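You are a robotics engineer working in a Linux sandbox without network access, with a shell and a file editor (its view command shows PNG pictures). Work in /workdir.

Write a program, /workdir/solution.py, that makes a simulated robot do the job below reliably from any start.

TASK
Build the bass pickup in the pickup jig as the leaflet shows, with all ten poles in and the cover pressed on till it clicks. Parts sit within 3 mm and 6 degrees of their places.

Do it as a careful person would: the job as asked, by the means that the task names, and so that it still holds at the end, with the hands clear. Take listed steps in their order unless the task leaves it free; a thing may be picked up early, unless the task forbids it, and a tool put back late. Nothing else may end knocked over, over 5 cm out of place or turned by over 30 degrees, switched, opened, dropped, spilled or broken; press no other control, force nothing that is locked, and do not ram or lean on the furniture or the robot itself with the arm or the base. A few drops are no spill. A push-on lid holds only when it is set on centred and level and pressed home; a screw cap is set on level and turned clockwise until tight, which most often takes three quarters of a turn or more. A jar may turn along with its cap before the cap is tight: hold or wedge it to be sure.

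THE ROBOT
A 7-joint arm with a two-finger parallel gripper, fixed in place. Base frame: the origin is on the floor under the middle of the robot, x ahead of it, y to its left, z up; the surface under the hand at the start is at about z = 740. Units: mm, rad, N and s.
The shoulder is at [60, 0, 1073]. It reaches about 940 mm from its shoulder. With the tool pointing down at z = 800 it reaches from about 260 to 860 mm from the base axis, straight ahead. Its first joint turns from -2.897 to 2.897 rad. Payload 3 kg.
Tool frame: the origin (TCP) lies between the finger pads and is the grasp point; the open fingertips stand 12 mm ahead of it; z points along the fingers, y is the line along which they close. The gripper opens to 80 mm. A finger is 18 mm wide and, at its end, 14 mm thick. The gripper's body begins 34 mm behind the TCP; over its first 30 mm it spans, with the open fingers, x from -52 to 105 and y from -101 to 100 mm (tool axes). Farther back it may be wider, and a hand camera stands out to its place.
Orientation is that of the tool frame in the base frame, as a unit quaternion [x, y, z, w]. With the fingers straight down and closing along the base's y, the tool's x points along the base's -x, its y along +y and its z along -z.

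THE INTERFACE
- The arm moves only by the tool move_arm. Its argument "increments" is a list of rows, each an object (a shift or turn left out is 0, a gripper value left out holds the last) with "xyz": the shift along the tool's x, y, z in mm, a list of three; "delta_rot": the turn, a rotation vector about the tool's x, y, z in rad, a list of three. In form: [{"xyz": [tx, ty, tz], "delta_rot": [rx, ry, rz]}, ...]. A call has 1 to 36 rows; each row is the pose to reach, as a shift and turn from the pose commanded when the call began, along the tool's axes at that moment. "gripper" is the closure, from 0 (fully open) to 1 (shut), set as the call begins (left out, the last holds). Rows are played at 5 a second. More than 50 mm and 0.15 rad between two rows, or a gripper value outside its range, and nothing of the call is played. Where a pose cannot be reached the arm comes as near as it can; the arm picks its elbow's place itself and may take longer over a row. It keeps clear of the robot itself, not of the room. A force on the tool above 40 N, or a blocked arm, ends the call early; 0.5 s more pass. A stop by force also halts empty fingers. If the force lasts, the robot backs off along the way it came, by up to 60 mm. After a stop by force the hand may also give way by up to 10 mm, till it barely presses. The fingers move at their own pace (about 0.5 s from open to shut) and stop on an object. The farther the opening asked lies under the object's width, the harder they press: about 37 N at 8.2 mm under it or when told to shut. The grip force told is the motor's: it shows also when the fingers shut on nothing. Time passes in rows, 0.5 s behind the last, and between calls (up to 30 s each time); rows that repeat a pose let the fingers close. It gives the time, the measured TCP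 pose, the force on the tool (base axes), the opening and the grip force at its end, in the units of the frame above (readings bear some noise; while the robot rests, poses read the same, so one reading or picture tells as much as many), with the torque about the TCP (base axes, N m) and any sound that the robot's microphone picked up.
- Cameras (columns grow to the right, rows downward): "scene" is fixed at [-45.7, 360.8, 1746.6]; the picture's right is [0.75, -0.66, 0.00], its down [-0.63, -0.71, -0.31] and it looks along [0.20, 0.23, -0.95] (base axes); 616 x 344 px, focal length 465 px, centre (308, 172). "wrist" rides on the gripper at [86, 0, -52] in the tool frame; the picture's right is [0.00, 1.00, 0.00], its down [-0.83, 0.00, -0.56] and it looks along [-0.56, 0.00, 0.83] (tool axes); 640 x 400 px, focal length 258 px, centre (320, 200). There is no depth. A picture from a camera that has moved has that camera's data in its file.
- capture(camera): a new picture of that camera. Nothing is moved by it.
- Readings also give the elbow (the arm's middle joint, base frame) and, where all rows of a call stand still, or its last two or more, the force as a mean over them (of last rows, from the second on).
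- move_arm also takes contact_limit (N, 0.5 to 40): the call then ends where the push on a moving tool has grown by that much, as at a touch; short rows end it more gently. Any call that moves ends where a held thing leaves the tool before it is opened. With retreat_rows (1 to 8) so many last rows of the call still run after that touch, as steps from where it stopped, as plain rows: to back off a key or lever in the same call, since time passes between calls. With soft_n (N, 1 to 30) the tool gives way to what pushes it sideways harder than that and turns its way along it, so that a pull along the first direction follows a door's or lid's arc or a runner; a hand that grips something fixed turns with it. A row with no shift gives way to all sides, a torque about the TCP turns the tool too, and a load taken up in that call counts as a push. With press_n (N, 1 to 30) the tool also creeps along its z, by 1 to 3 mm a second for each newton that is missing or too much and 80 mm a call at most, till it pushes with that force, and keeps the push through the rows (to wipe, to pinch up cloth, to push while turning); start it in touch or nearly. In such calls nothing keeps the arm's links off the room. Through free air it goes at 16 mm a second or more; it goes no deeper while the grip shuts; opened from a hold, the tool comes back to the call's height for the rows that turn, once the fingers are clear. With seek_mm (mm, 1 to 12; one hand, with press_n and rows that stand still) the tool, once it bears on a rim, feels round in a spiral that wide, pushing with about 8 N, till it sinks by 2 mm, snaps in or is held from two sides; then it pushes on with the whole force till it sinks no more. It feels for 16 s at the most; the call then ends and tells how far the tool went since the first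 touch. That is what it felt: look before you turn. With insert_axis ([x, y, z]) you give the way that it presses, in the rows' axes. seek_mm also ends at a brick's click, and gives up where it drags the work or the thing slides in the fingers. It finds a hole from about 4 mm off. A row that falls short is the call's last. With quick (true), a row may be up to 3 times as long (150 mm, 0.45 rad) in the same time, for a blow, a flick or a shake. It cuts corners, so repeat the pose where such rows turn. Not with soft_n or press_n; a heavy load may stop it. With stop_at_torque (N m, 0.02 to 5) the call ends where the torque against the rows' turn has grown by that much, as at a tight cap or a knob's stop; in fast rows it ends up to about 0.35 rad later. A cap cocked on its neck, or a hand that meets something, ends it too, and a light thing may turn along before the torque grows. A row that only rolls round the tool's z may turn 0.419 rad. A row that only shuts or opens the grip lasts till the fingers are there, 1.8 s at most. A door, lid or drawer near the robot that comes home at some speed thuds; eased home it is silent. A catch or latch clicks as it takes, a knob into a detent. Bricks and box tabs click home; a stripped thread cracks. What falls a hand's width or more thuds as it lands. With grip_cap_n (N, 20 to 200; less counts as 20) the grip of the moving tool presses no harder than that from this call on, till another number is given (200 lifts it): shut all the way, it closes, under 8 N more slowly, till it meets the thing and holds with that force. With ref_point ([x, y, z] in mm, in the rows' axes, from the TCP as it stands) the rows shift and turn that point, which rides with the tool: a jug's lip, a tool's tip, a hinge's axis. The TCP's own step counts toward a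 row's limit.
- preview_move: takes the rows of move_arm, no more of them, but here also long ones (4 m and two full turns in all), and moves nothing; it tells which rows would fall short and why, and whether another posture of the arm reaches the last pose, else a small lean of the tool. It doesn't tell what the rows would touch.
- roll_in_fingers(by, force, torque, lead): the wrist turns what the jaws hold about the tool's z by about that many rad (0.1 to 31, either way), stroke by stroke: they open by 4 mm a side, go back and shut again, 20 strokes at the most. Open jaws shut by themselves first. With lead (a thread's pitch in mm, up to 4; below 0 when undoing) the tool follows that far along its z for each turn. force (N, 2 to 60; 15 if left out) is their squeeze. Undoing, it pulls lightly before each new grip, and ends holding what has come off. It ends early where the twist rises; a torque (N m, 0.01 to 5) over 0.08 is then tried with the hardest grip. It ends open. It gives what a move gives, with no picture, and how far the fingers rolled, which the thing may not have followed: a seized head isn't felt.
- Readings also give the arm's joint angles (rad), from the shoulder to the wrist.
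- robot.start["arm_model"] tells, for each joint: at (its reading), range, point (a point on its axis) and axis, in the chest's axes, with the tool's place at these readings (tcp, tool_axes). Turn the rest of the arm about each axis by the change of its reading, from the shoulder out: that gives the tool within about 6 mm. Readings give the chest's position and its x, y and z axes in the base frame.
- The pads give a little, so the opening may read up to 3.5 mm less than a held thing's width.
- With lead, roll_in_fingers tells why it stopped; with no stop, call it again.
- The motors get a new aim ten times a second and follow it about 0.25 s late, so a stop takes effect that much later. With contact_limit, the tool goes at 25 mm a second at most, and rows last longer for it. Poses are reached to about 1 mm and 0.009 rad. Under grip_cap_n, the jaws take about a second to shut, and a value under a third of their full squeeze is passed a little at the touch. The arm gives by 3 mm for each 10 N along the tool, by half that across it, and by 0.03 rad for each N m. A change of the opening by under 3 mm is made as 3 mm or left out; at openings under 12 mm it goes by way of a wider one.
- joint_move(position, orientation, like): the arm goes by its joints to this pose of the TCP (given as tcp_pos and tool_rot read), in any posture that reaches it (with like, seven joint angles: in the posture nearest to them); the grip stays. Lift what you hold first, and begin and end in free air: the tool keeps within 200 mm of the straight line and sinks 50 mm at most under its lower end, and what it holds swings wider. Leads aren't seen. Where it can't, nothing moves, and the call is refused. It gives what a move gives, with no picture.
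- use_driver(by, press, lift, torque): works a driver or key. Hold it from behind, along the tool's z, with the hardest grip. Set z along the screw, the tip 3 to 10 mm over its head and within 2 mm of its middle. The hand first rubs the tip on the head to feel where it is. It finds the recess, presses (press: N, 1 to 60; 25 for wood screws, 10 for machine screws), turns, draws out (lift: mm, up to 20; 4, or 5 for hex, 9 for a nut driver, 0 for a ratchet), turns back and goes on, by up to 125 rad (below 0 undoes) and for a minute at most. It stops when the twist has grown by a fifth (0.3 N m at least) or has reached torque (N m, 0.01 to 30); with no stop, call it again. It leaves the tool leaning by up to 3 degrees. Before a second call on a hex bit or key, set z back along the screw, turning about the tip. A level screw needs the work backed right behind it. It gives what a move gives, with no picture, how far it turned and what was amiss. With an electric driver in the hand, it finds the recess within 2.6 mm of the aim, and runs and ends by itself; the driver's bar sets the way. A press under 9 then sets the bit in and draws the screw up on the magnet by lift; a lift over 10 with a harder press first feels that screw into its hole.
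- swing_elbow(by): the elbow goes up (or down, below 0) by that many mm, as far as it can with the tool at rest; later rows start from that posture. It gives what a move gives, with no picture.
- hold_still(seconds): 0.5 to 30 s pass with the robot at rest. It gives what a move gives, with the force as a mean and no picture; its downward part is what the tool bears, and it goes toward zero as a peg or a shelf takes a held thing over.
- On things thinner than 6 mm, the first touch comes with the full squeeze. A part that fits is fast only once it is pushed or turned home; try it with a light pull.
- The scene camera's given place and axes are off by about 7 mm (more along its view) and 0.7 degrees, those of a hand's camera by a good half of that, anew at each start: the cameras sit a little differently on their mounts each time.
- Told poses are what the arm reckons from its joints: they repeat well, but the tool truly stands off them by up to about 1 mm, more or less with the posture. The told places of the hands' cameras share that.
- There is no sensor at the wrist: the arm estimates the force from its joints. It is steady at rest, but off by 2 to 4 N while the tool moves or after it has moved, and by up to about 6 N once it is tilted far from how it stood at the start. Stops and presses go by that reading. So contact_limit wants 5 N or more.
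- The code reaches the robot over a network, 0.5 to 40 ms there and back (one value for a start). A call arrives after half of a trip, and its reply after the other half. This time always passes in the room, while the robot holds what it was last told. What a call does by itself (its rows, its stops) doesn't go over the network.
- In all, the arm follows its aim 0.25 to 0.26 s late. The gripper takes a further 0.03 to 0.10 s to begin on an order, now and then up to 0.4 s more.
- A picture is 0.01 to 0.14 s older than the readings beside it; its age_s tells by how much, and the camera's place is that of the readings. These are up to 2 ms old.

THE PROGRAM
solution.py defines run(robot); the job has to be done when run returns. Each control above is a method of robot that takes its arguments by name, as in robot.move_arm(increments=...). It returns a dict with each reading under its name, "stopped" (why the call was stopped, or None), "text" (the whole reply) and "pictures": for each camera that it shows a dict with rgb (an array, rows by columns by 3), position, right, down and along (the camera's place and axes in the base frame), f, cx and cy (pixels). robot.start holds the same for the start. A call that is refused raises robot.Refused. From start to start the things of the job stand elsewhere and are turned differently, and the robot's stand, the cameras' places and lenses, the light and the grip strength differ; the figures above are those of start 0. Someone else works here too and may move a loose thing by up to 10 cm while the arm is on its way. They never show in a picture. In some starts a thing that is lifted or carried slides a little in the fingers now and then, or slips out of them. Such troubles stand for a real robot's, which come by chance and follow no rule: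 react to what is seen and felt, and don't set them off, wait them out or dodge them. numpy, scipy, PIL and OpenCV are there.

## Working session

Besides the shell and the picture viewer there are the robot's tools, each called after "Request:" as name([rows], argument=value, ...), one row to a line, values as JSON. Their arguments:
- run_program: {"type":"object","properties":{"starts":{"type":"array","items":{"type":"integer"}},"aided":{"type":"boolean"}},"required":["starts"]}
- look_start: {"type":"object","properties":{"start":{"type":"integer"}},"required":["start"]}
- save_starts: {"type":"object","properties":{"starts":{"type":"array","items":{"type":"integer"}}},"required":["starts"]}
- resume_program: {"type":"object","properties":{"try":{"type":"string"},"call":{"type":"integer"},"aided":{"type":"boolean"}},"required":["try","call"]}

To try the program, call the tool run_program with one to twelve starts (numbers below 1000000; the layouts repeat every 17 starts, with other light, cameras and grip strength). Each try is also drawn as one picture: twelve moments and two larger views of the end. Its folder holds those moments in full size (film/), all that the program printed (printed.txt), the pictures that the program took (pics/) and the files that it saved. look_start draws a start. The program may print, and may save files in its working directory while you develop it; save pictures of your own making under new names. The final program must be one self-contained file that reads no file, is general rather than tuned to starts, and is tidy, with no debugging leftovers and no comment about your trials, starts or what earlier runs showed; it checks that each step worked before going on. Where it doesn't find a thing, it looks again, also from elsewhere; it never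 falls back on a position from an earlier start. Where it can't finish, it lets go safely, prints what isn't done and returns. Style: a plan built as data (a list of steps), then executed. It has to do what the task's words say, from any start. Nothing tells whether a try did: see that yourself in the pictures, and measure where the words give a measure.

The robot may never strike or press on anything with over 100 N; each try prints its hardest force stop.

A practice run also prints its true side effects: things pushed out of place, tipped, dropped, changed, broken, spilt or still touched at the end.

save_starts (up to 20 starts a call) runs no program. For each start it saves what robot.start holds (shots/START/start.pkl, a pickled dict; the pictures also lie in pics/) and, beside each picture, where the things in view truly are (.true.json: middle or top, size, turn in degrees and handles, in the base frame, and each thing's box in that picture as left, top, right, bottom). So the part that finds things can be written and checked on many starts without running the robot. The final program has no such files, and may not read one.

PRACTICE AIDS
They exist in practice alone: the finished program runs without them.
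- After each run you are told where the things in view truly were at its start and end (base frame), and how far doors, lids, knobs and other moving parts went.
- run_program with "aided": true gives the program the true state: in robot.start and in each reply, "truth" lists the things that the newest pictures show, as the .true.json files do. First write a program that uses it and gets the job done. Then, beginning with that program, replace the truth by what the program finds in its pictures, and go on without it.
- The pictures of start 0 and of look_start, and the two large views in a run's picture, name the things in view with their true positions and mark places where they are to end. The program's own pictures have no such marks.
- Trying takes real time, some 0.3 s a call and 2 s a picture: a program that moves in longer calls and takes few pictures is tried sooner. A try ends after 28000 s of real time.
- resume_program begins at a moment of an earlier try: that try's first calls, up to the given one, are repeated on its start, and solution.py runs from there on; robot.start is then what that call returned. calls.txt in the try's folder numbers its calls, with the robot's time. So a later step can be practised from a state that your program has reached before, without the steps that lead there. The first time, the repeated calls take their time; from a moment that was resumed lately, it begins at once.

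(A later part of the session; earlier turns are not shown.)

```bash
cd /workdir; cat > cam.py <<'E'
import pickle,numpy as np,cv2
from scipy.spatial.transform import Rotation as Rot
def load(run):
    L=pickle.load(open(f'runs/{run}/log.pkl','rb'))
    return [dict(r['pictures']['wrist'],tag=r['tag'],state=r['state']) for r in L if 'tag' in r and 'wrist' in r['pictures']]
def tile(ims,cols):
    ims=list(ims)
    while len(ims)%cols: ims.append(ims[0]*0)
    return np.vstack([np.hstack(ims[i:i+cols]) for i in range(0,len(ims),cols)])
def save(n,a): cv2.imwrite(f'tmp/{n}.png',np.ascontiguousarray(a[...,::-1]) if a.ndim==3 else a)
E
python3 - <<'E'
from cam import *
P=load('004_start3')
F=[p for p in P if p['tag']=='finger']
print([p['state']['grip_width'] for p in F])
def g(a): return (255*(a/255.)**0.6).astype(np.uint8)
save('a',tile([cv2.resize(g(F[i]['rgb'][250:400,x0:x0+240]),None,fx=3,fy=3,interpolation=cv2.INTER_CUBIC) for i,x0 in ((0,80),(0,320),(2,200),(3,200),(4,200),(5,200))],2))
for p in P:
    R=Rot.from_quat(p['state']['tool_rot']).as_matrix()
    p['rel']=np.r_[R.T@(p['position']-p['state']['tcp_pos']),R.T@p['right'],R.T@p['down'],R.T@p['along']]
print(np.mean([p['rel'] for p in P],0).round(4), np.std([p['rel'] for p in P],0).round(4))
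save('b',tile([cv2.resize(p['rgb'],None,fx=.6,fy=.6,interpolation=cv2.INTER_AREA) for p in P[6:]],5))
E
```

```text
[80.0, 60.1, 39.9, 19.9, 10.1, 0.0]
[ 8.61947e+01  7.11000e-02 -5.26534e+01 -1.40000e-03  1.00000e+00
 -6.00000e-04 -8.26900e-01 -1.50000e-03 -5.62400e-01 -5.62400e-01
 -4.00000e-04  8.26900e-01] [3.246e-01 5.002e-01 1.818e-01 8.000e-04 0.000e+00 7.000e-04 4.000e-04
 7.000e-04 6.000e-04 6.000e-04 8.000e-04 4.000e-04]
```

View /workdir/tmp/a.png

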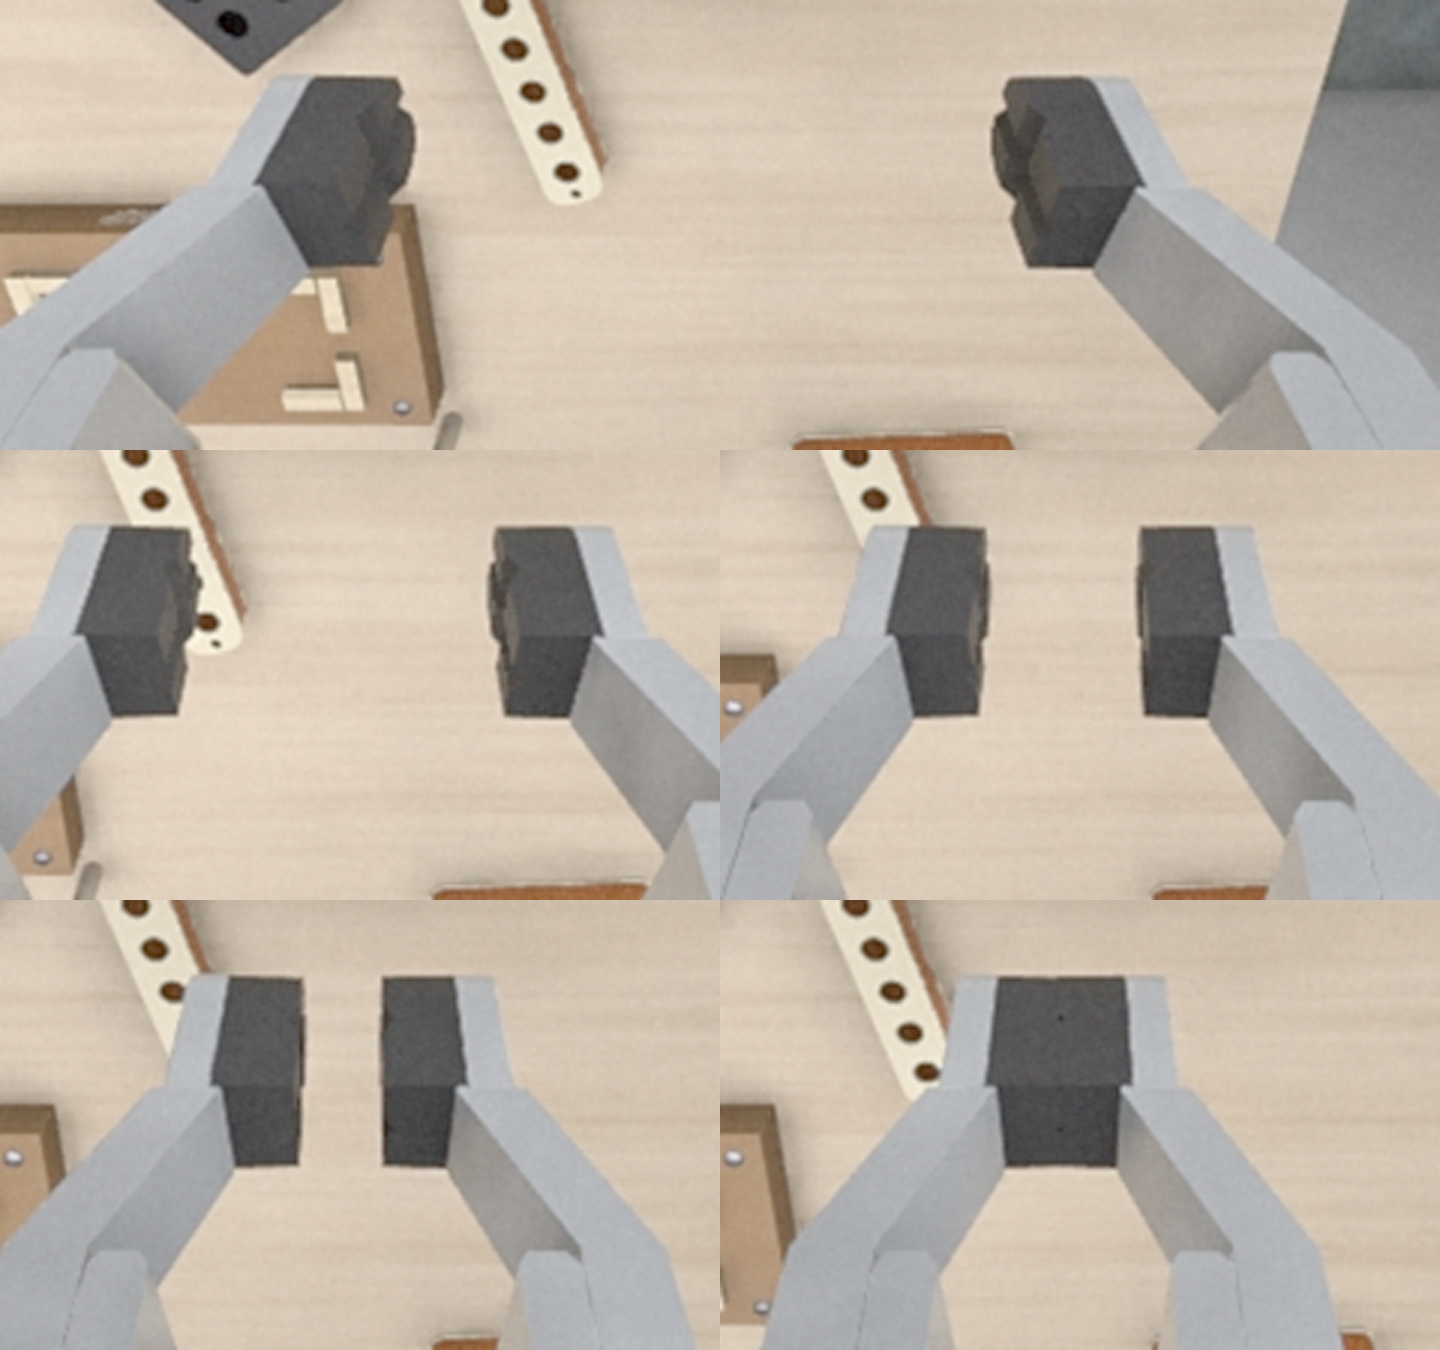

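View /workdir/tmp/b.png

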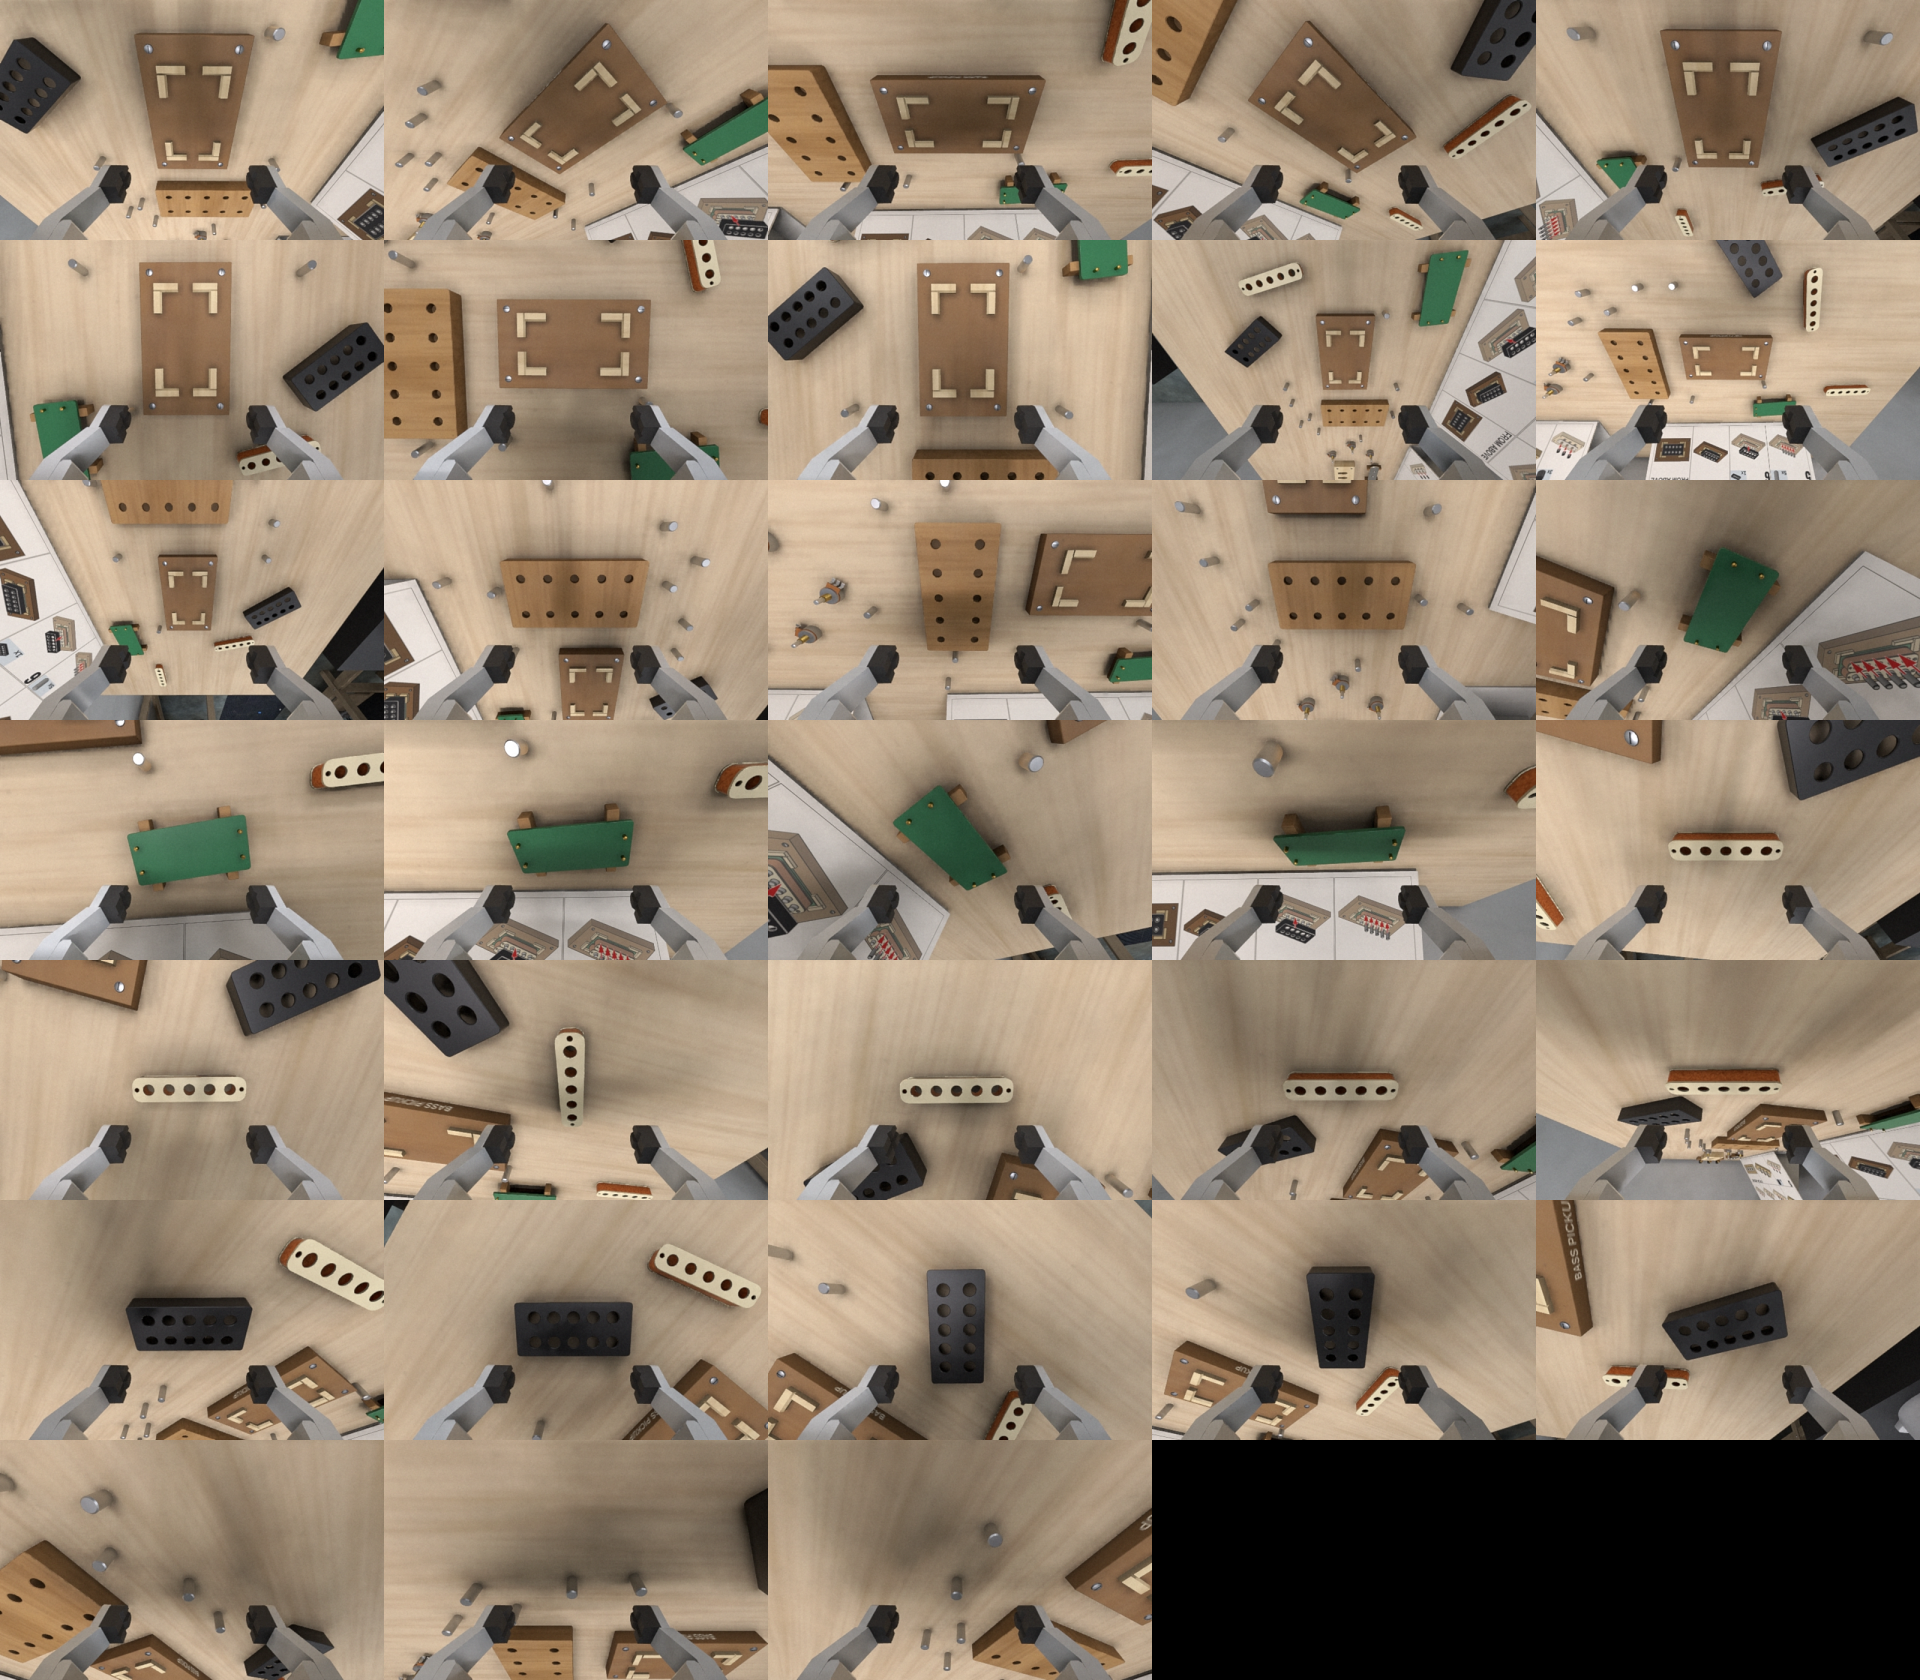

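```bash
cd /workdir; python3 - <<'E'
from cam import *
P=load('004_start3')[6:]
def z(i,x,y,w=160,h=110,s=4,gm=0.8): return cv2.resize((255*(P[i]['rgb'][y:y+h,x:x+w]/255.)**gm).astype(np.uint8),None,fx=s,fy=s,interpolation=cv2.INTER_CUBIC)
save('a',tile([z(0,235,60),z(2,165,120),z(3,235,60),z(16,320,150),z(17,230,100),z(19,215,165),z(20,215,160),z(22,230,160,gm=0.6),z(25,210,150,gm=0.5)],3))
rel=[]
for s in range(17):
    d=pickle.load(open(f'shots/{s}/start.pkl','rb'));p=d['pictures']['wrist']
    R=np.array(d['arm_model']['tool_axes']).T
    rel.append(np.r_[R.T@(p['position']-d['tcp_pos']),R.T@p['right'],R.T@p['down'],R.T@p['along']])
np.set_printoptions(suppress=True,linewidth=150)
print(np.mean(rel,0).round(4),np.std(rel,0).round(4),sep='\n')
E
```

```text
[ 86.2965  -0.0645 -52.4546   0.       1.      -0.0002  -0.827   -0.0001  -0.5622  -0.5621   0.0001   0.827 ]
[0.4061 0.3431 0.1772 0.0009 0.     0.0012 0.0004 0.0011 0.0005 0.0005 0.0011 0.0004]
```

View /workdir/tmp/a.png

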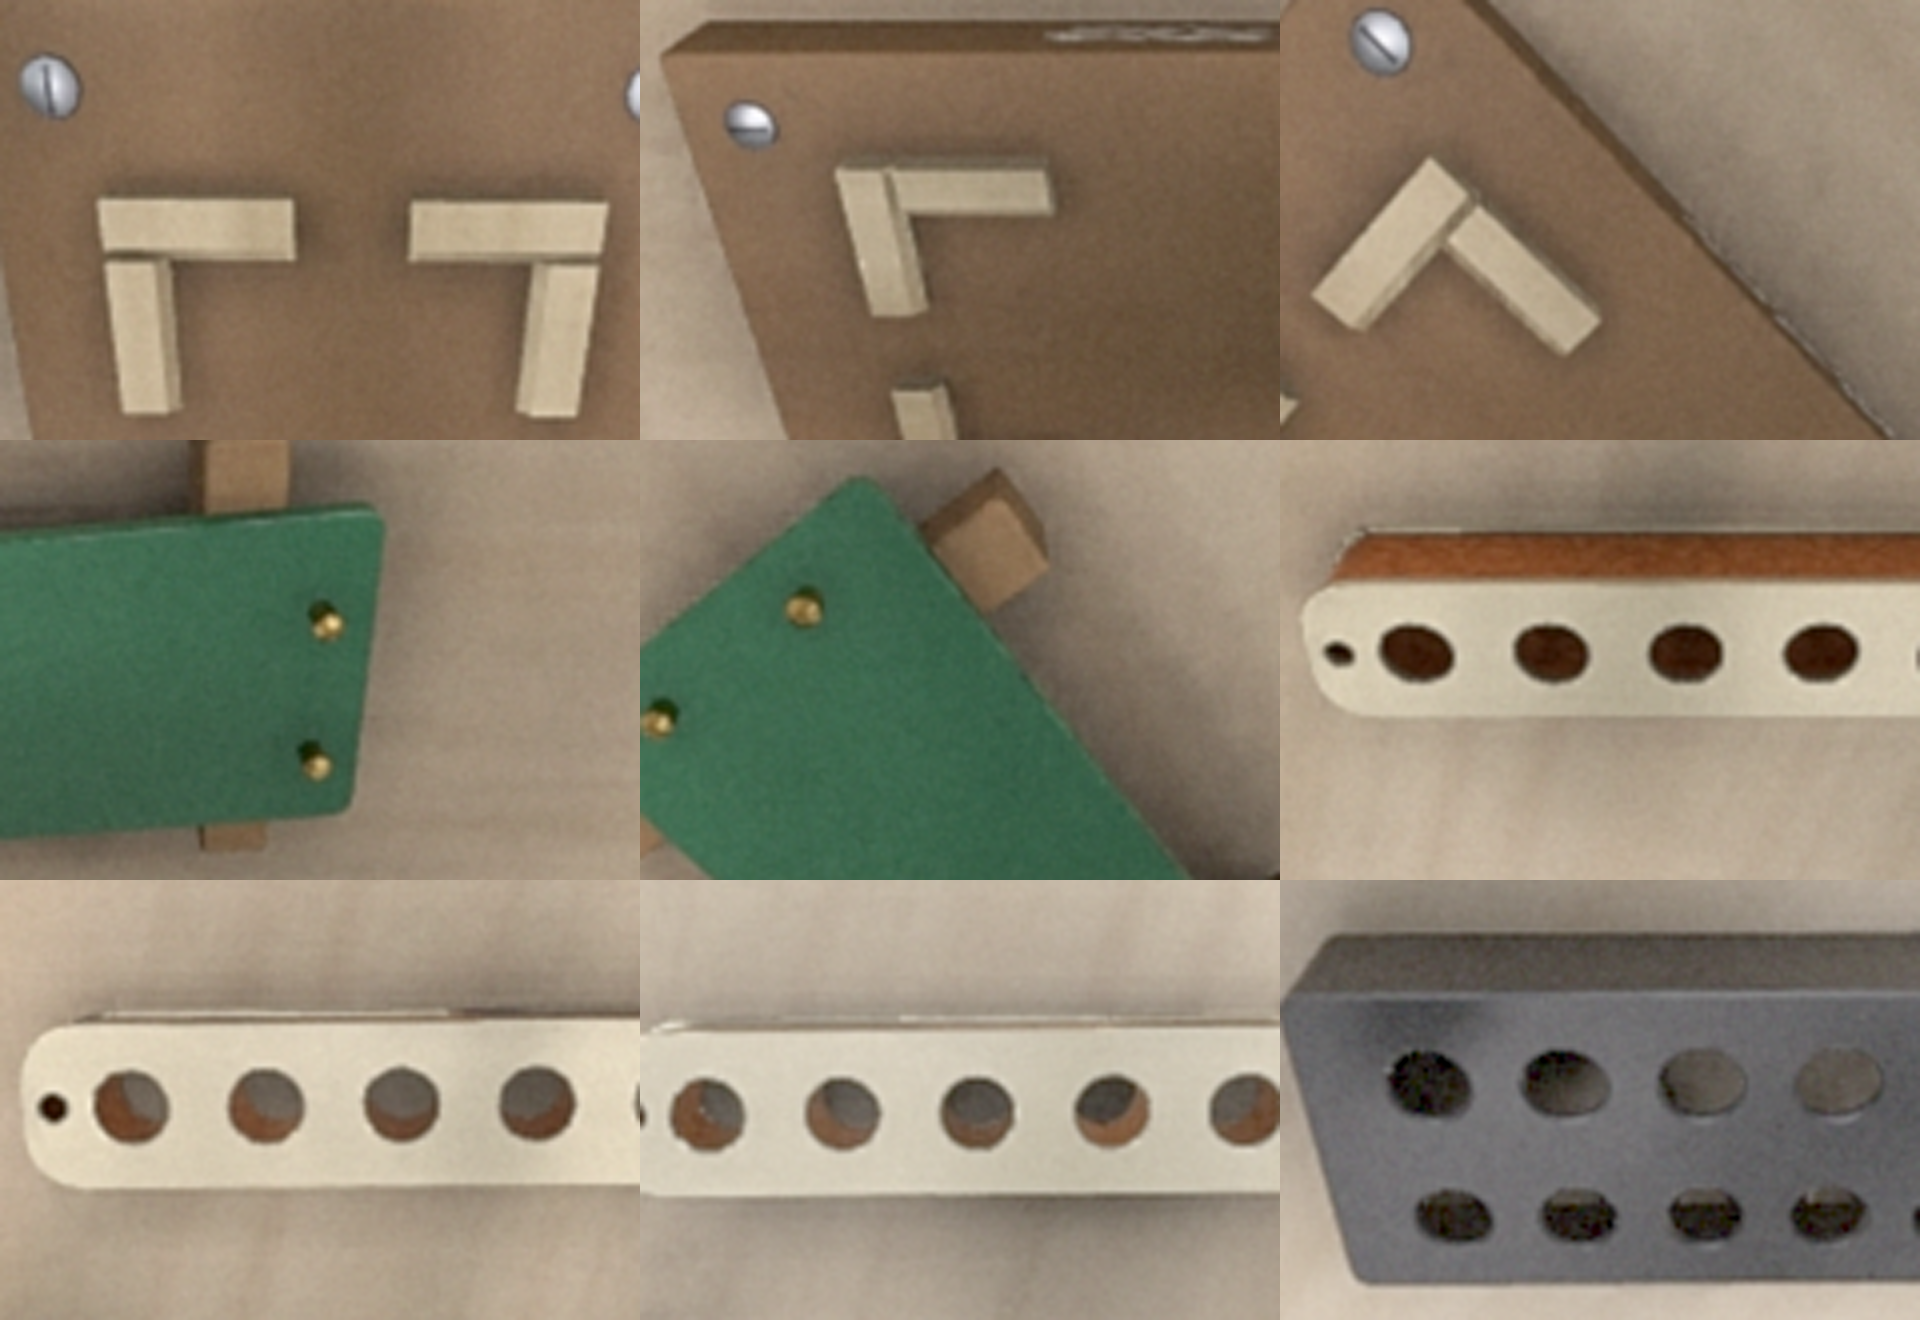

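```bash
cd /workdir; python3 - <<'E'
from cam import *
np.set_printoptions(suppress=True,linewidth=170)
P=load('004_start3')
for p in P[:20]:
    R=Rot.from_quat(p['state']['tool_rot']).as_matrix()
    Rc=np.array([p['right'],p['down'],p['along']])
    a=np.arcsin(0.5623); M=np.array([[0,1,0],[-np.cos(a),0,-np.sin(a)],[-np.sin(a),0,np.cos(a)]])
    Rt=Rc.T@M
    print(p['tag'],p['position'],p['state']['tcp_pos'],(Rt.T@(p['position']-p['state']['tcp_pos'])).round(2),(Rot.from_matrix(R.T@Rt).as_rotvec()*1000).round(1),p['age_s'])
E
```

```text
finger [330.2 150.8 973.3] [399.7, 150.1, 900.1] [ 86.1    0.11 -52.7 ] [-0.7 -0.8  2.2] 0.046
finger [330.2 150.8 973.3] [399.7, 150.1, 900.1] [ 86.1    0.11 -52.7 ] [-0.7 -0.8  2.2] 0.031
finger [330.2 150.8 973.3] [399.7, 150.1, 900.1] [ 86.1    0.11 -52.7 ] [-0.7 -0.8  2.2] 0.029
finger [330.2 150.8 973.3] [399.7, 150.1, 900.1] [ 86.1    0.11 -52.7 ] [-0.7 -0.8  2.2] 0.037
finger [330.2 150.8 973.3] [399.7, 150.1, 900.1] [ 86.1    0.11 -52.7 ] [-0.7 -0.8  2.2] 0.035
finger [330.2 150.8 973.3] [399.7, 150.1, 900.1] [ 86.1    0.11 -52.7 ] [-0.7 -0.8  2.2] 0.02
jig [601.4  46.7 897.5] [601.1, -39.9, 844.8] [ 86.69   0.6  -52.55] [ 0.3 -1.1  2. ] 0.041
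jig [532.8  17.8 897.4] [593.3, -43.5, 844.6] [ 86.19   0.58 -52.7 ] [-0.2 -0.6  0.9] 0.04
jig [505.2 -49.9 897.3] [590.8, -50.4, 844.6] [ 85.69  -0.01 -52.57] [-0.4 -0.4  1. ] 0.048
jig [ 533.6 -117.9  897.6] [593.8, -56.7, 845.2] [ 85.74  -0.66 -52.58] [ 0.2 -1.3  0.9] 0.046
jig [ 600.7 -144.6  897.7] [600.0, -58.4, 844.9] [ 86.26  -0.85 -52.69] [-0.5 -0.2  2.3] 0.045
jig [600.3 -43.1 926.7] [600.1, 5.5, 837.8] [ 86.47  -0.67 -52.79] [-1.   1.6  1.5] 0.053
jig [609.  -48.9 927.2] [657.1, -49.5, 838.2] [ 86.18   0.27 -52.98] [-1.7  0.2  1.4] 0.029
jig [600.1 -57.4 926. ] [599.1, -105.8, 837.1] [ 86.51   0.34 -52.56] [-1.2  1.3  0.2] 0.039
jig [ 598.8  117.5 1006.5] [598.5, 31.0, 953.9] [ 86.52   0.57 -52.57] [0.  0.3 2. ] 0.027
jig [ 433.3  -50.6 1005.3] [519.1, -50.0, 952.6] [ 85.83   0.08 -52.67] [-0.8  0.4 -0.2] 0.037
jig [ 601.  -218.6 1004.7] [600.3, -132.4, 951.9] [ 86.38  -0.86 -52.52] [0.8 0.5 1.9] 0.036
block [ 630.6 -307.3  931.9] [630.2, -231.0, 865.2] [ 86.44  -0.81 -52.89] [-1.  -0.6  1.3] 0.044
block [ 552.  -229.7  932. ] [627.8, -229.8, 865.6] [ 85.97   0.04 -52.58] [-1.8  0.2  0.9] 0.044
block [ 631.3 -152.5  932.3] [630.3, -228.6, 865.2] [ 86.73   0.67 -52.65] [-0.2  1.4  0.6] 0.044
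```

```bash
cd /workdir; cat > meas.py <<'E'
from cam import *
from scipy.optimize import least_squares
np.set_printoptions(suppress=True,linewidth=170,precision=3)
A=np.arcsin(0.5623); M0=np.array([[0,1,0],[-np.cos(A),0,-np.sin(A)],[-np.sin(A),0,np.cos(A)]])
C0=np.array([86.4,0,-52.6])
def prep(p,src='cam'):
    Rc=np.array([p['right'],p['down'],p['along']]); u,_,vt=np.linalg.svd(Rc); Rc=u@vt
    p['Rt']=Rc.T@M0
    p['pt']=p['position']-p['Rt']@C0 if src=='cam' else np.array(p['state']['tcp_pos'])
    p['img']=cv2.GaussianBlur(p['rgb'].astype(np.float32),(0,0),0.6)
    return p
def proj(p,h,X):
    T=(X-p['pt'])@p['Rt']
    c=(T-C0-h[:3])@(Rot.from_rotvec(h[3:6]).as_matrix()@M0).T
    f=p['f']*(1+h[6]); xy=c[:,:2]/c[:,2:]
    xy=xy*(1+h[7]*(xy**2).sum(1,keepdims=True))
    return xy*f+[p['cx']+h[8],p['cy']+h[8]]
def ray(p,h,uv):
    d=np.c_[(uv-[p['cx']+h[8],p['cy']+h[8]])/p['f'],np.ones(len(uv))]@(Rot.from_rotvec(h[3:6]).as_matrix()@M0)
    return p['pt']+p['Rt']@(C0+h[:3]),d@p['Rt'].T
def circ(x,y,z,r,n=24):
    a=np.arange(n)*2*np.pi/n; return np.c_[x+r*np.cos(a),y+r*np.sin(a),np.full(n,z)],np.c_[-np.sin(a),np.cos(a),0*a]
def seg(a,b,n=12):
    a,b=np.array(a,float),np.array(b,float); t=(np.arange(n)+1)/(n+1)
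    return a+t[:,None]*(b-a),np.tile((b-a)/np.linalg.norm(b-a),(n,1))
def rect(a,b,z,m=0,n=(24,14)):
    return [seg([-a+m,-b,z],[a-m,-b,z],n[0]),seg([a,-b+m,z],[a,b-m,z],n[1]),seg([a-m,b,z],[-a+m,b,z],n[0]),seg([-a,b-m,z],[-a,-b+m,z],n[1])]
def place(L,x,y,yaw):
    R=Rot.from_rotvec([0,0,yaw]).as_matrix()
    return np.vstack([l[0] for l in L])@R.T+[x,y,0],np.vstack([l[1] for l in L])@R.T
def search(p,uv,n,r):
    o=np.arange(-r-1,r+1.01,0.25); t=n[:,::-1]*[1,-1]
    S=0
    for k in (-0.8,0,0.8):
        q=(uv[:,None]+o[None,:,None]*n[:,None]+k*t[:,None]).astype(np.float32)
        S=S+cv2.remap(p['img'],q[...,0],q[...,1],cv2.INTER_CUBIC,borderMode=cv2.BORDER_REPLICATE)/3
    g=np.linalg.norm(S[:,4:]-S[:,:-4],axis=2); o=o[2:-2]
    k=np.argmax(g[:,1:-1]*np.exp(-0.5*(o[1:-1]/(r*0.8))**2),1)+1; i=np.arange(len(k))
    for _ in range(3): k=np.clip(k+np.argmax(np.c_[g[i,k-1],g[i,k],g[i,k+1]],1)-1,1,len(o)-2)
    a,b,c=g[i,k-1],g[i,k],g[i,k+1]
    d=o[k]+0.25*np.clip(0.5*(a-c)/np.minimum(a-2*b+c,-1e-6),-1,1)
    ok=(b>6)&(uv[:,0]>4)&(uv[:,0]<635)&(uv[:,1]>4)&(uv[:,1]<395)&~((uv[:,1]>268)&(np.abs(uv[:,0]-320)>90))
    return uv+d[:,None]*n,ok
def fit(views,model,x0,radii=(8,5,3,2,2),prior=None):
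    x=np.array(x0,float)
    for r in radii:
        obs=[]
        for p in views:
            h,X,T=model(x,p); uv=proj(p,h,X); t=proj(p,h,X+0.1*T)-uv; t/=np.linalg.norm(t,axis=1,keepdims=True); n=t[:,::-1]*[1,-1]
            q,ok=search(p,uv,n,r); obs.append((q,n,ok))
        def res(x,split=False):
            o=[]
            for p,(q,n,ok) in zip(views,obs):
                h,X,T=model(x,p); o.append(((proj(p,h,X)-q)*n).sum(1)[ok])
            if split: return o
            return np.concatenate(o+([prior(x)] if prior else []))
        x=least_squares(res,x,loss='cauchy',f_scale=r/6,x_scale='jac',max_nfev=15).x
    print('mad',np.array([np.median(np.abs(o))*1.48 for o in res(x,True)]))
    return x
def ortho(p,h,x,y,z,yaw,w,hh,s=8):
    gx,gy=np.meshgrid(np.arange(-w*s,w*s+1)/s,-np.arange(-hh*s,hh*s+1)/s)
    X=np.c_[gx.ravel(),gy.ravel(),0*gx.ravel()]@Rot.from_rotvec([0,0,yaw]).as_matrix().T+[x,y,z]
    uv=proj(p,h,X).astype(np.float32).reshape(*gx.shape,2)
    return cv2.remap(p['rgb'],uv[...,0],uv[...,1],cv2.INTER_CUBIC)
def draw(p,h,X,s=3):
    a=cv2.resize(p['rgb'],None,fx=s,fy=s,interpolation=cv2.INTER_CUBIC)
    for u,v in (proj(p,h,X)+0.5)*s-0.5: cv2.circle(a,(int(round(u)),int(round(v))),1,(255,0,0),-1)
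    return a
E
python3 - <<'E'
from meas import *
P=[prep(p) for p in load('004_start3')[6:]]
h=np.zeros(9); h[8]=-0.5
save('a',tile([ortho(P[i],h,600,-50,756,-np.pi/2,100,70,3) for i in (0,2,4,5,6,7)]+[ortho(P[i],h,630,-230,758,0,100,70,3) for i in (11,12,13)],3))
E
```

```text
(no output)
```

View /workdir/tmp/a.png

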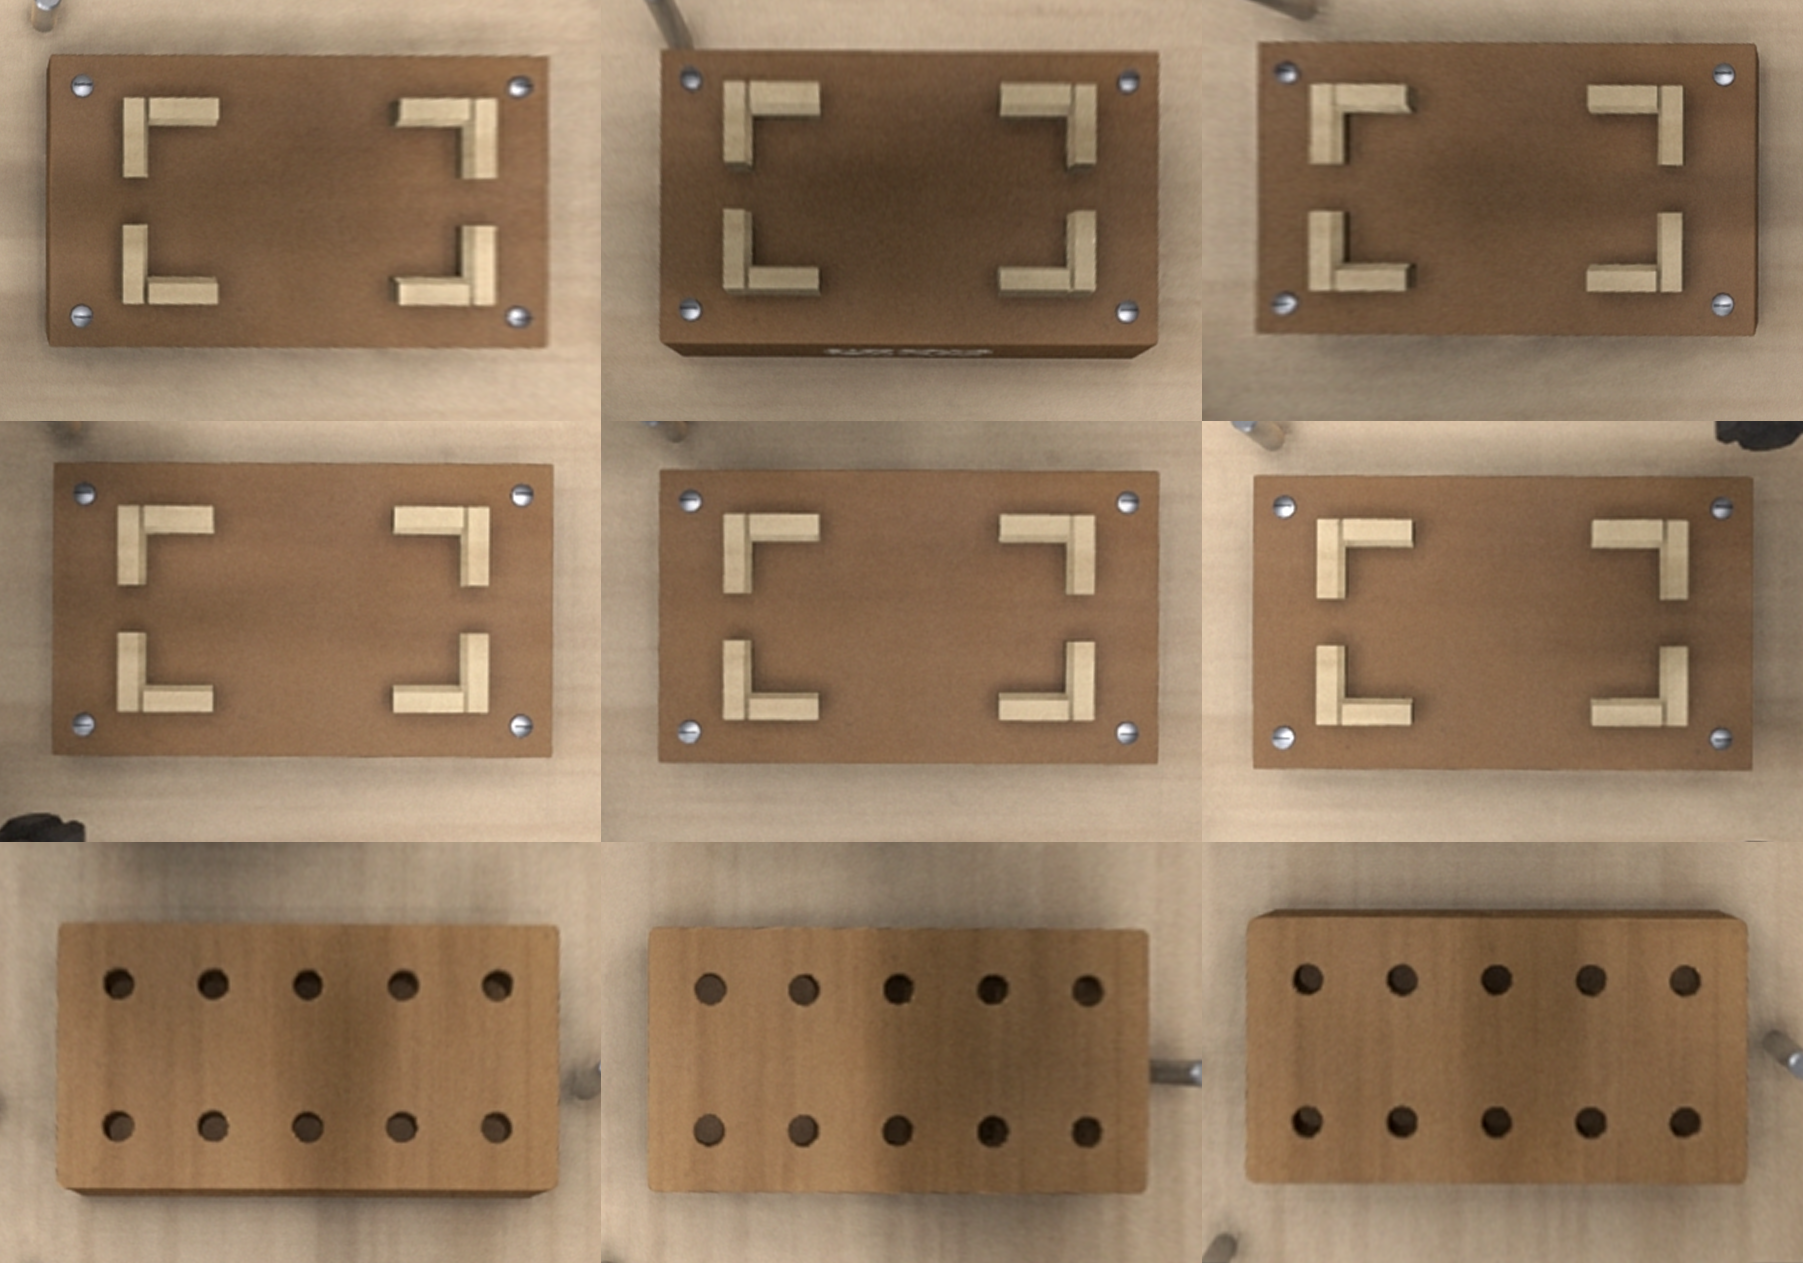

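```bash
cd /workdir; cat > ba1.py <<'E'
from meas import *
import sys
for src in ('cam','tcp'):
  for free in (0,1):
    P=[prep(p,src) for p in load('004_start3')[6:]]
    def model(x,p):
        h=x[:9]
        if p['tag']=='jig':
            a,b,z,sa,sb,sr,sz=x[12:19]
            L=rect(a,b,z)+[circ(i*sa,j*sb,z+sz,sr,12) for i in (-1,1) for j in (-1,1)]
            return (h,*place(L,*x[9:12]))
        a,b,z,pa,pb,r=x[22:28]
        L=rect(a,b,z,4)+[circ(i*pa,j*pb,z,r,12) for i in range(-2,3) for j in (-1,1)]
        return (h,*place(L,*x[19:22]))
    x0=[-2,0,0,0,0,0,0,0,-0.5, 600,-50,-np.pi/2, 85,49.5,756,74,39,4,0, 630,-230,0,85,45,758,32,24,5.2]
    pr=lambda x: np.r_[x[6:8]*(1e4 if not free else 1),(x[8]+0.5)*100,(x[24]-758)*10]
    x=fit(P[:14],model,x0,prior=pr)
    print(src,x[:3],x[3:8]*1000,x[9:],sep='\n')
    if src=='cam' and not free: np.save('tmp/h3.npy',x[:9])
E
python3 ba1.py
```

```text
mad [0.201 0.298 0.196 0.459 0.359 0.249 0.299 0.223 0.279 0.265 0.334 0.247 0.485 0.226]
cam
[ 1.315  2.034 -3.033]
[ 0.29  -1.125  3.15  -0.003  0.001]
[ 605.225  -50.447   -1.571   84.949   49.956  756.01    79.479   44.423    6.326   -0.129  630.175 -230.429   -0.001   85.573   45.228  757.613   32.147   24.129
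    5.241]
mad [0.3   0.251 0.217 0.402 0.332 0.198 0.337 0.191 0.292 0.2   0.353 0.239 0.443 0.223]
cam
[ 1.04   2.048 -3.287]
[ -0.766  -1.137   3.179 -11.864   2.17 ]
[ 605.268  -50.48    -1.571   85.822   50.449  756.379   80.188   44.778    6.395    0.018  630.187 -230.444   -0.001   86.36    45.657  758.009   32.469   24.37
    5.292]
mad [0.251 0.224 0.198 0.305 0.566 0.207 0.29  0.293 0.258 0.28  0.293 0.24  0.316 0.189]
tcp
[ 1.02   1.846 -2.477]
[-0.358 -1.472  3.386 -0.002  0.001]
[ 604.597  -50.614   -1.571   84.814   49.888  755.553   79.383   44.376    6.331   -0.141  629.482 -230.611   -0.      85.251   45.098  757.385   32.049   24.063
    5.223]
mad [0.326 0.252 0.208 0.227 0.546 0.228 0.294 0.311 0.271 0.187 0.323 0.231 0.346 0.197]
tcp
[ 1.023  1.887 -3.28 ]
[ -1.5    -1.426   4.108 -10.873   3.961]
[ 604.651  -50.639   -1.57    85.781   50.453  756.035   80.148   44.795    6.41     0.022  629.492 -230.617    0.      86.13    45.574  757.987   32.396   24.324
    5.28 ]
```

```bash
cd /workdir; cat > ba2.py <<'E'
from meas import *
P=[prep(p,'tcp') for p in load('004_start3')[6:]]
for i,p in enumerate(P): p['i']=i
def model(x,p):
    h=x[:9]; d=x[28+3*p['i']:31+3*p['i']]
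    if p['tag']=='jig':
        a,b,z,sa,sb,sr,sz=x[12:19]
        L=rect(a,b,z)+[circ(i*sa,j*sb,z+sz,sr,12) for i in (-1,1) for j in (-1,1)]
        X,T=place(L,*x[9:12]); return h,X+d,T
    a,b,z,pa,pb,r=x[22:28]
    L=rect(a,b,z,4)+[circ(i*pa,j*pb,z,r,12) for i in range(-2,3) for j in (-1,1)]
    X,T=place(L,*x[19:22]); return h,X+d,T
for free in (0,1):
    x0=[1,1.9,-2.5,0,-.0014,.0034,0,0,-0.5, 604.6,-50.6,-np.pi/2, 85,50,755.6,75,40,4,0, 629.5,-230.6,0,85,45,757.4,32,24,5.2]+[0]*42
    pr=lambda x: np.r_[x[6:8]*(1e4 if not free else 1),(x[8]+0.5)*100,x[28:]*0.3]
    x=fit(P[:14],model,x0,prior=pr,radii=(3,2,2))
    print(x[:3],x[3:8]*1000,x[9:28],x[28:].reshape(-1,3).T,sep='\n')
    if not free: np.save('tmp/h3.npy',x[:9]); xs=x
x=xs
ims=[]
for i in (0,2,6):
    d=x[28+3*i:31+3*i]
    a=ortho(P[i],x[:9],x[9]+d[0]+25,x[10]+d[1]+55,x[14]+d[2],x[11],30,25,10)
    for k in range(0,600,50): a[:,k]=a[:,k]//2+np.array([0,100,120],np.uint8)
    for k in range(0,500,50): a[k]=a[k]//2+np.array([0,100,120],np.uint8)
    ims.append(a)
save('a',tile(ims,3))
E
python3 ba2.py
```

```text
mad [0.415 0.206 0.174 0.148 0.277 0.233 0.295 0.201 0.27  0.169 0.32  0.215 0.318 0.189]
[ 0.091  1.973 -1.477]
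[-1.828 -0.965  3.421 -0.     0.   ]
[ 604.691  -50.551   -1.571   84.576   49.688  754.945   73.579   38.976    3.31     1.289  629.482 -230.602   -0.001   84.711   44.843  757.17    31.854   23.91
    5.194]
[[-0.09   0.15   0.306  0.063 -0.388 -0.122  0.07  -0.027 -0.072  0.186 -0.091  0.061 -0.11   0.048]
 [ 0.609 -0.243 -0.002 -0.012 -0.516 -0.004 -0.088  0.113  0.097 -0.093  0.184  0.087 -0.066 -0.021]
 [ 0.174 -0.149 -0.079 -0.132  0.164 -0.035 -0.219  0.078  0.473  0.036 -0.257  0.019 -0.047  0.028]]
mad [0.398 0.214 0.166 0.158 0.247 0.242 0.298 0.203 0.274 0.18  0.328 0.214 0.319 0.173]
[ 0.053  2.018 -1.72 ]
[-2.461 -0.769  3.057 -2.409  2.182]
[ 604.699  -50.553   -1.571   84.775   49.814  755.025   73.755   39.061    3.312    1.284  629.484 -230.6     -0.001   84.902   44.949  757.281   31.934   23.972
    5.206]
[[-0.088  0.179  0.328  0.069 -0.391 -0.128  0.061 -0.013 -0.086  0.119 -0.063  0.056 -0.104  0.047]
 [ 0.551 -0.273  0.003  0.022 -0.462  0.002 -0.079  0.102  0.131 -0.112  0.146  0.086 -0.069 -0.017]
 [ 0.208 -0.149 -0.07  -0.118  0.169 -0.023 -0.205  0.086  0.419  0.018 -0.303  0.009 -0.061  0.052]]
```

View /workdir/tmp/a.png

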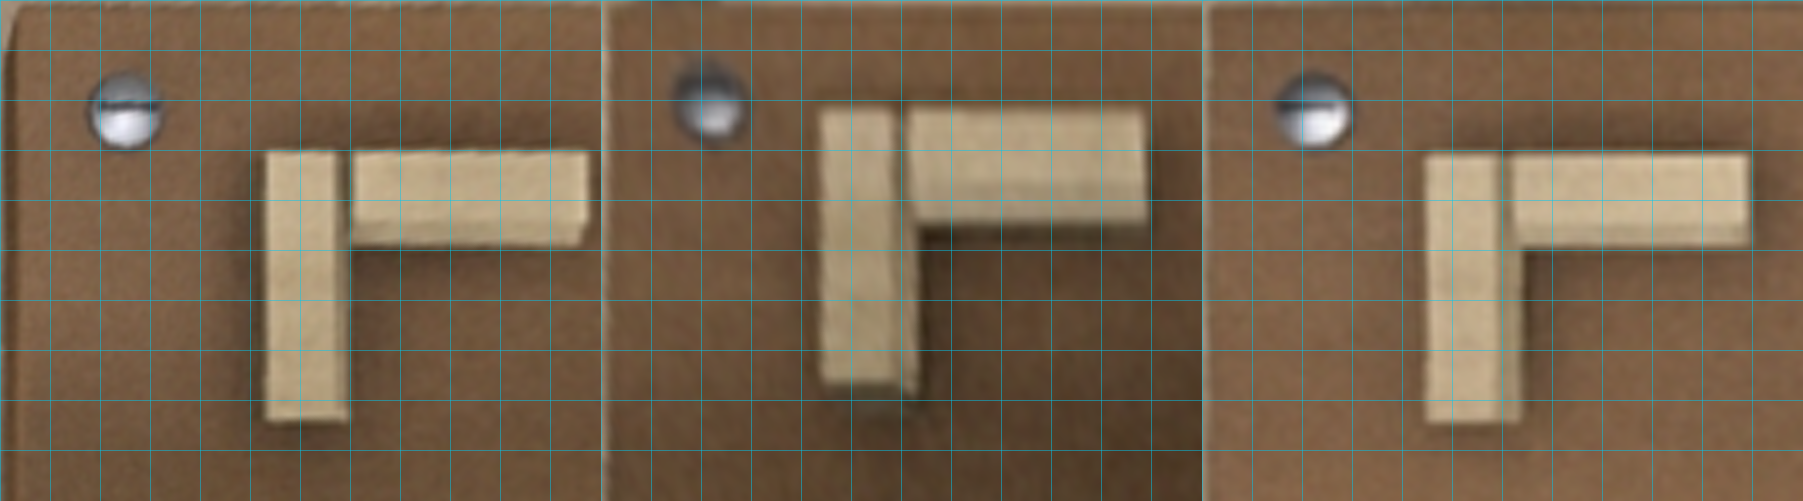

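```bash
cd /workdir; cat > ba3.py <<'E'
from meas import *
P=[prep(p,'tcp') for p in load('004_start3')[6:]]
h=np.array([0.7,1.9,-2.1,-.0008,-.0012,.0034,0,0,-0.5])
def go(tag,fn,x0,names,radii=(6,4,2,2),sel=None):
    V=[p for p in P if p['tag']==tag]
    if sel: V=[V[i] for i in sel]
    for i,p in enumerate(V): p['i']=i
    n=len(x0)
    def model(x,p):
        X,T=place(fn(*x[3:n]),*x[:3]); return h,X+x[n+3*p['i']:n+3+3*p['i']],T
    x=fit(V,model,list(x0)+[0]*3*len(V),prior=lambda x:x[n:]*0.3,radii=radii)
    print(tag,x[:2],np.degrees(x[2]),dict(zip(names.split(),x[3:n].round(2).tolist()))); print(x[n:].reshape(-1,3).T)
    return x,V,n
x,V,n=go('plate',lambda a,b,z: rect(a,b,z,4),[751,71,np.radians(-84),52,25,756],'a b z')
ims=[ortho(V[i],h,*(x[:2]+x[n+3*i:n+2+3*i]),x[5]+x[n+2+3*i],x[2],60,35,7) for i in (1,2)]
x,V,n=go('coil',lambda a,b,z,p,r,e,er: rect(a,b,z,7,(30,4))+[circ(i*p,0,z,r,16) for i in range(-2,3)]+[circ(i*e,0,z,er,10) for i in (-1,1)],[494,89,np.radians(15),49,11,754.5,17.5,4.9,45,1.8],'a b z p r e er',radii=(3,2,2))
ims+=[ortho(V[i],h,*(x[:2]+x[n+3*i:n+2+3*i]),x[5]+x[n+2+3*i],x[2],60,35,7) for i in (1,5)]
x,V,n=go('cover',lambda a,b,z,p,q,r: rect(a,b,z,4)+[circ(i*p,j*q,z,r,16) for i in range(-2,3) for j in (-1,1)],[431,-20,np.radians(38),52,25,757,17.5,11,5.5],'a b z p q r',radii=(3,2,2))
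ims+=[ortho(V[i],h,*(x[:2]+x[n+3*i:n+2+3*i]),x[5]+x[n+2+3*i],x[2],60,35,7) for i in (1,3)]
for a in ims:
    for k in range(0,840,35): a[:,k]=a[:,k]//2+np.array([0,100,120],np.uint8)
    for k in range(0,490,35): a[k]=a[k]//2+np.array([0,100,120],np.uint8)
save('a',tile(ims,2))
E
python3 ba3.py
```

```text
mad [0.34  0.125 0.174 0.217 0.169]
plate [750.889  70.094] -83.68790892322671 {'a': 51.72, 'b': 24.7, 'z': 756.7}
[[-0.082 -0.321  0.182 -0.12   0.351]
 [ 0.035  0.526 -0.452 -0.33   0.236]
 [ 0.172  0.025  0.08  -0.103 -0.174]]
mad [0.255 0.23  0.249 0.167 0.129 0.188]
coil [493.635  88.141] 15.434361766590657 {'a': 48.96, 'b': 10.84, 'z': 754.43, 'p': 17.48, 'r': 4.82, 'e': 44.99, 'er': 1.84}
[[ 0.122  0.167  0.299 -0.026 -0.293 -0.28 ]
 [ 0.149 -0.23  -0.108 -0.195  0.457 -0.021]
 [-0.067 -0.208  0.078  0.066 -0.122  0.257]]
mad [0.334 0.312 0.462 0.406 0.345]
cover [430.911 -20.175] 38.509815455247114 {'a': 51.73, 'b': 24.61, 'z': 756.47, 'p': 17.5, 'q': 11.25, 'r': 5.47}
[[-0.213  0.033  0.095 -0.048  0.128]
 [-0.004 -0.013 -0.368  0.06   0.312]
 [-0.103  0.229  0.055 -0.232  0.05 ]]
```

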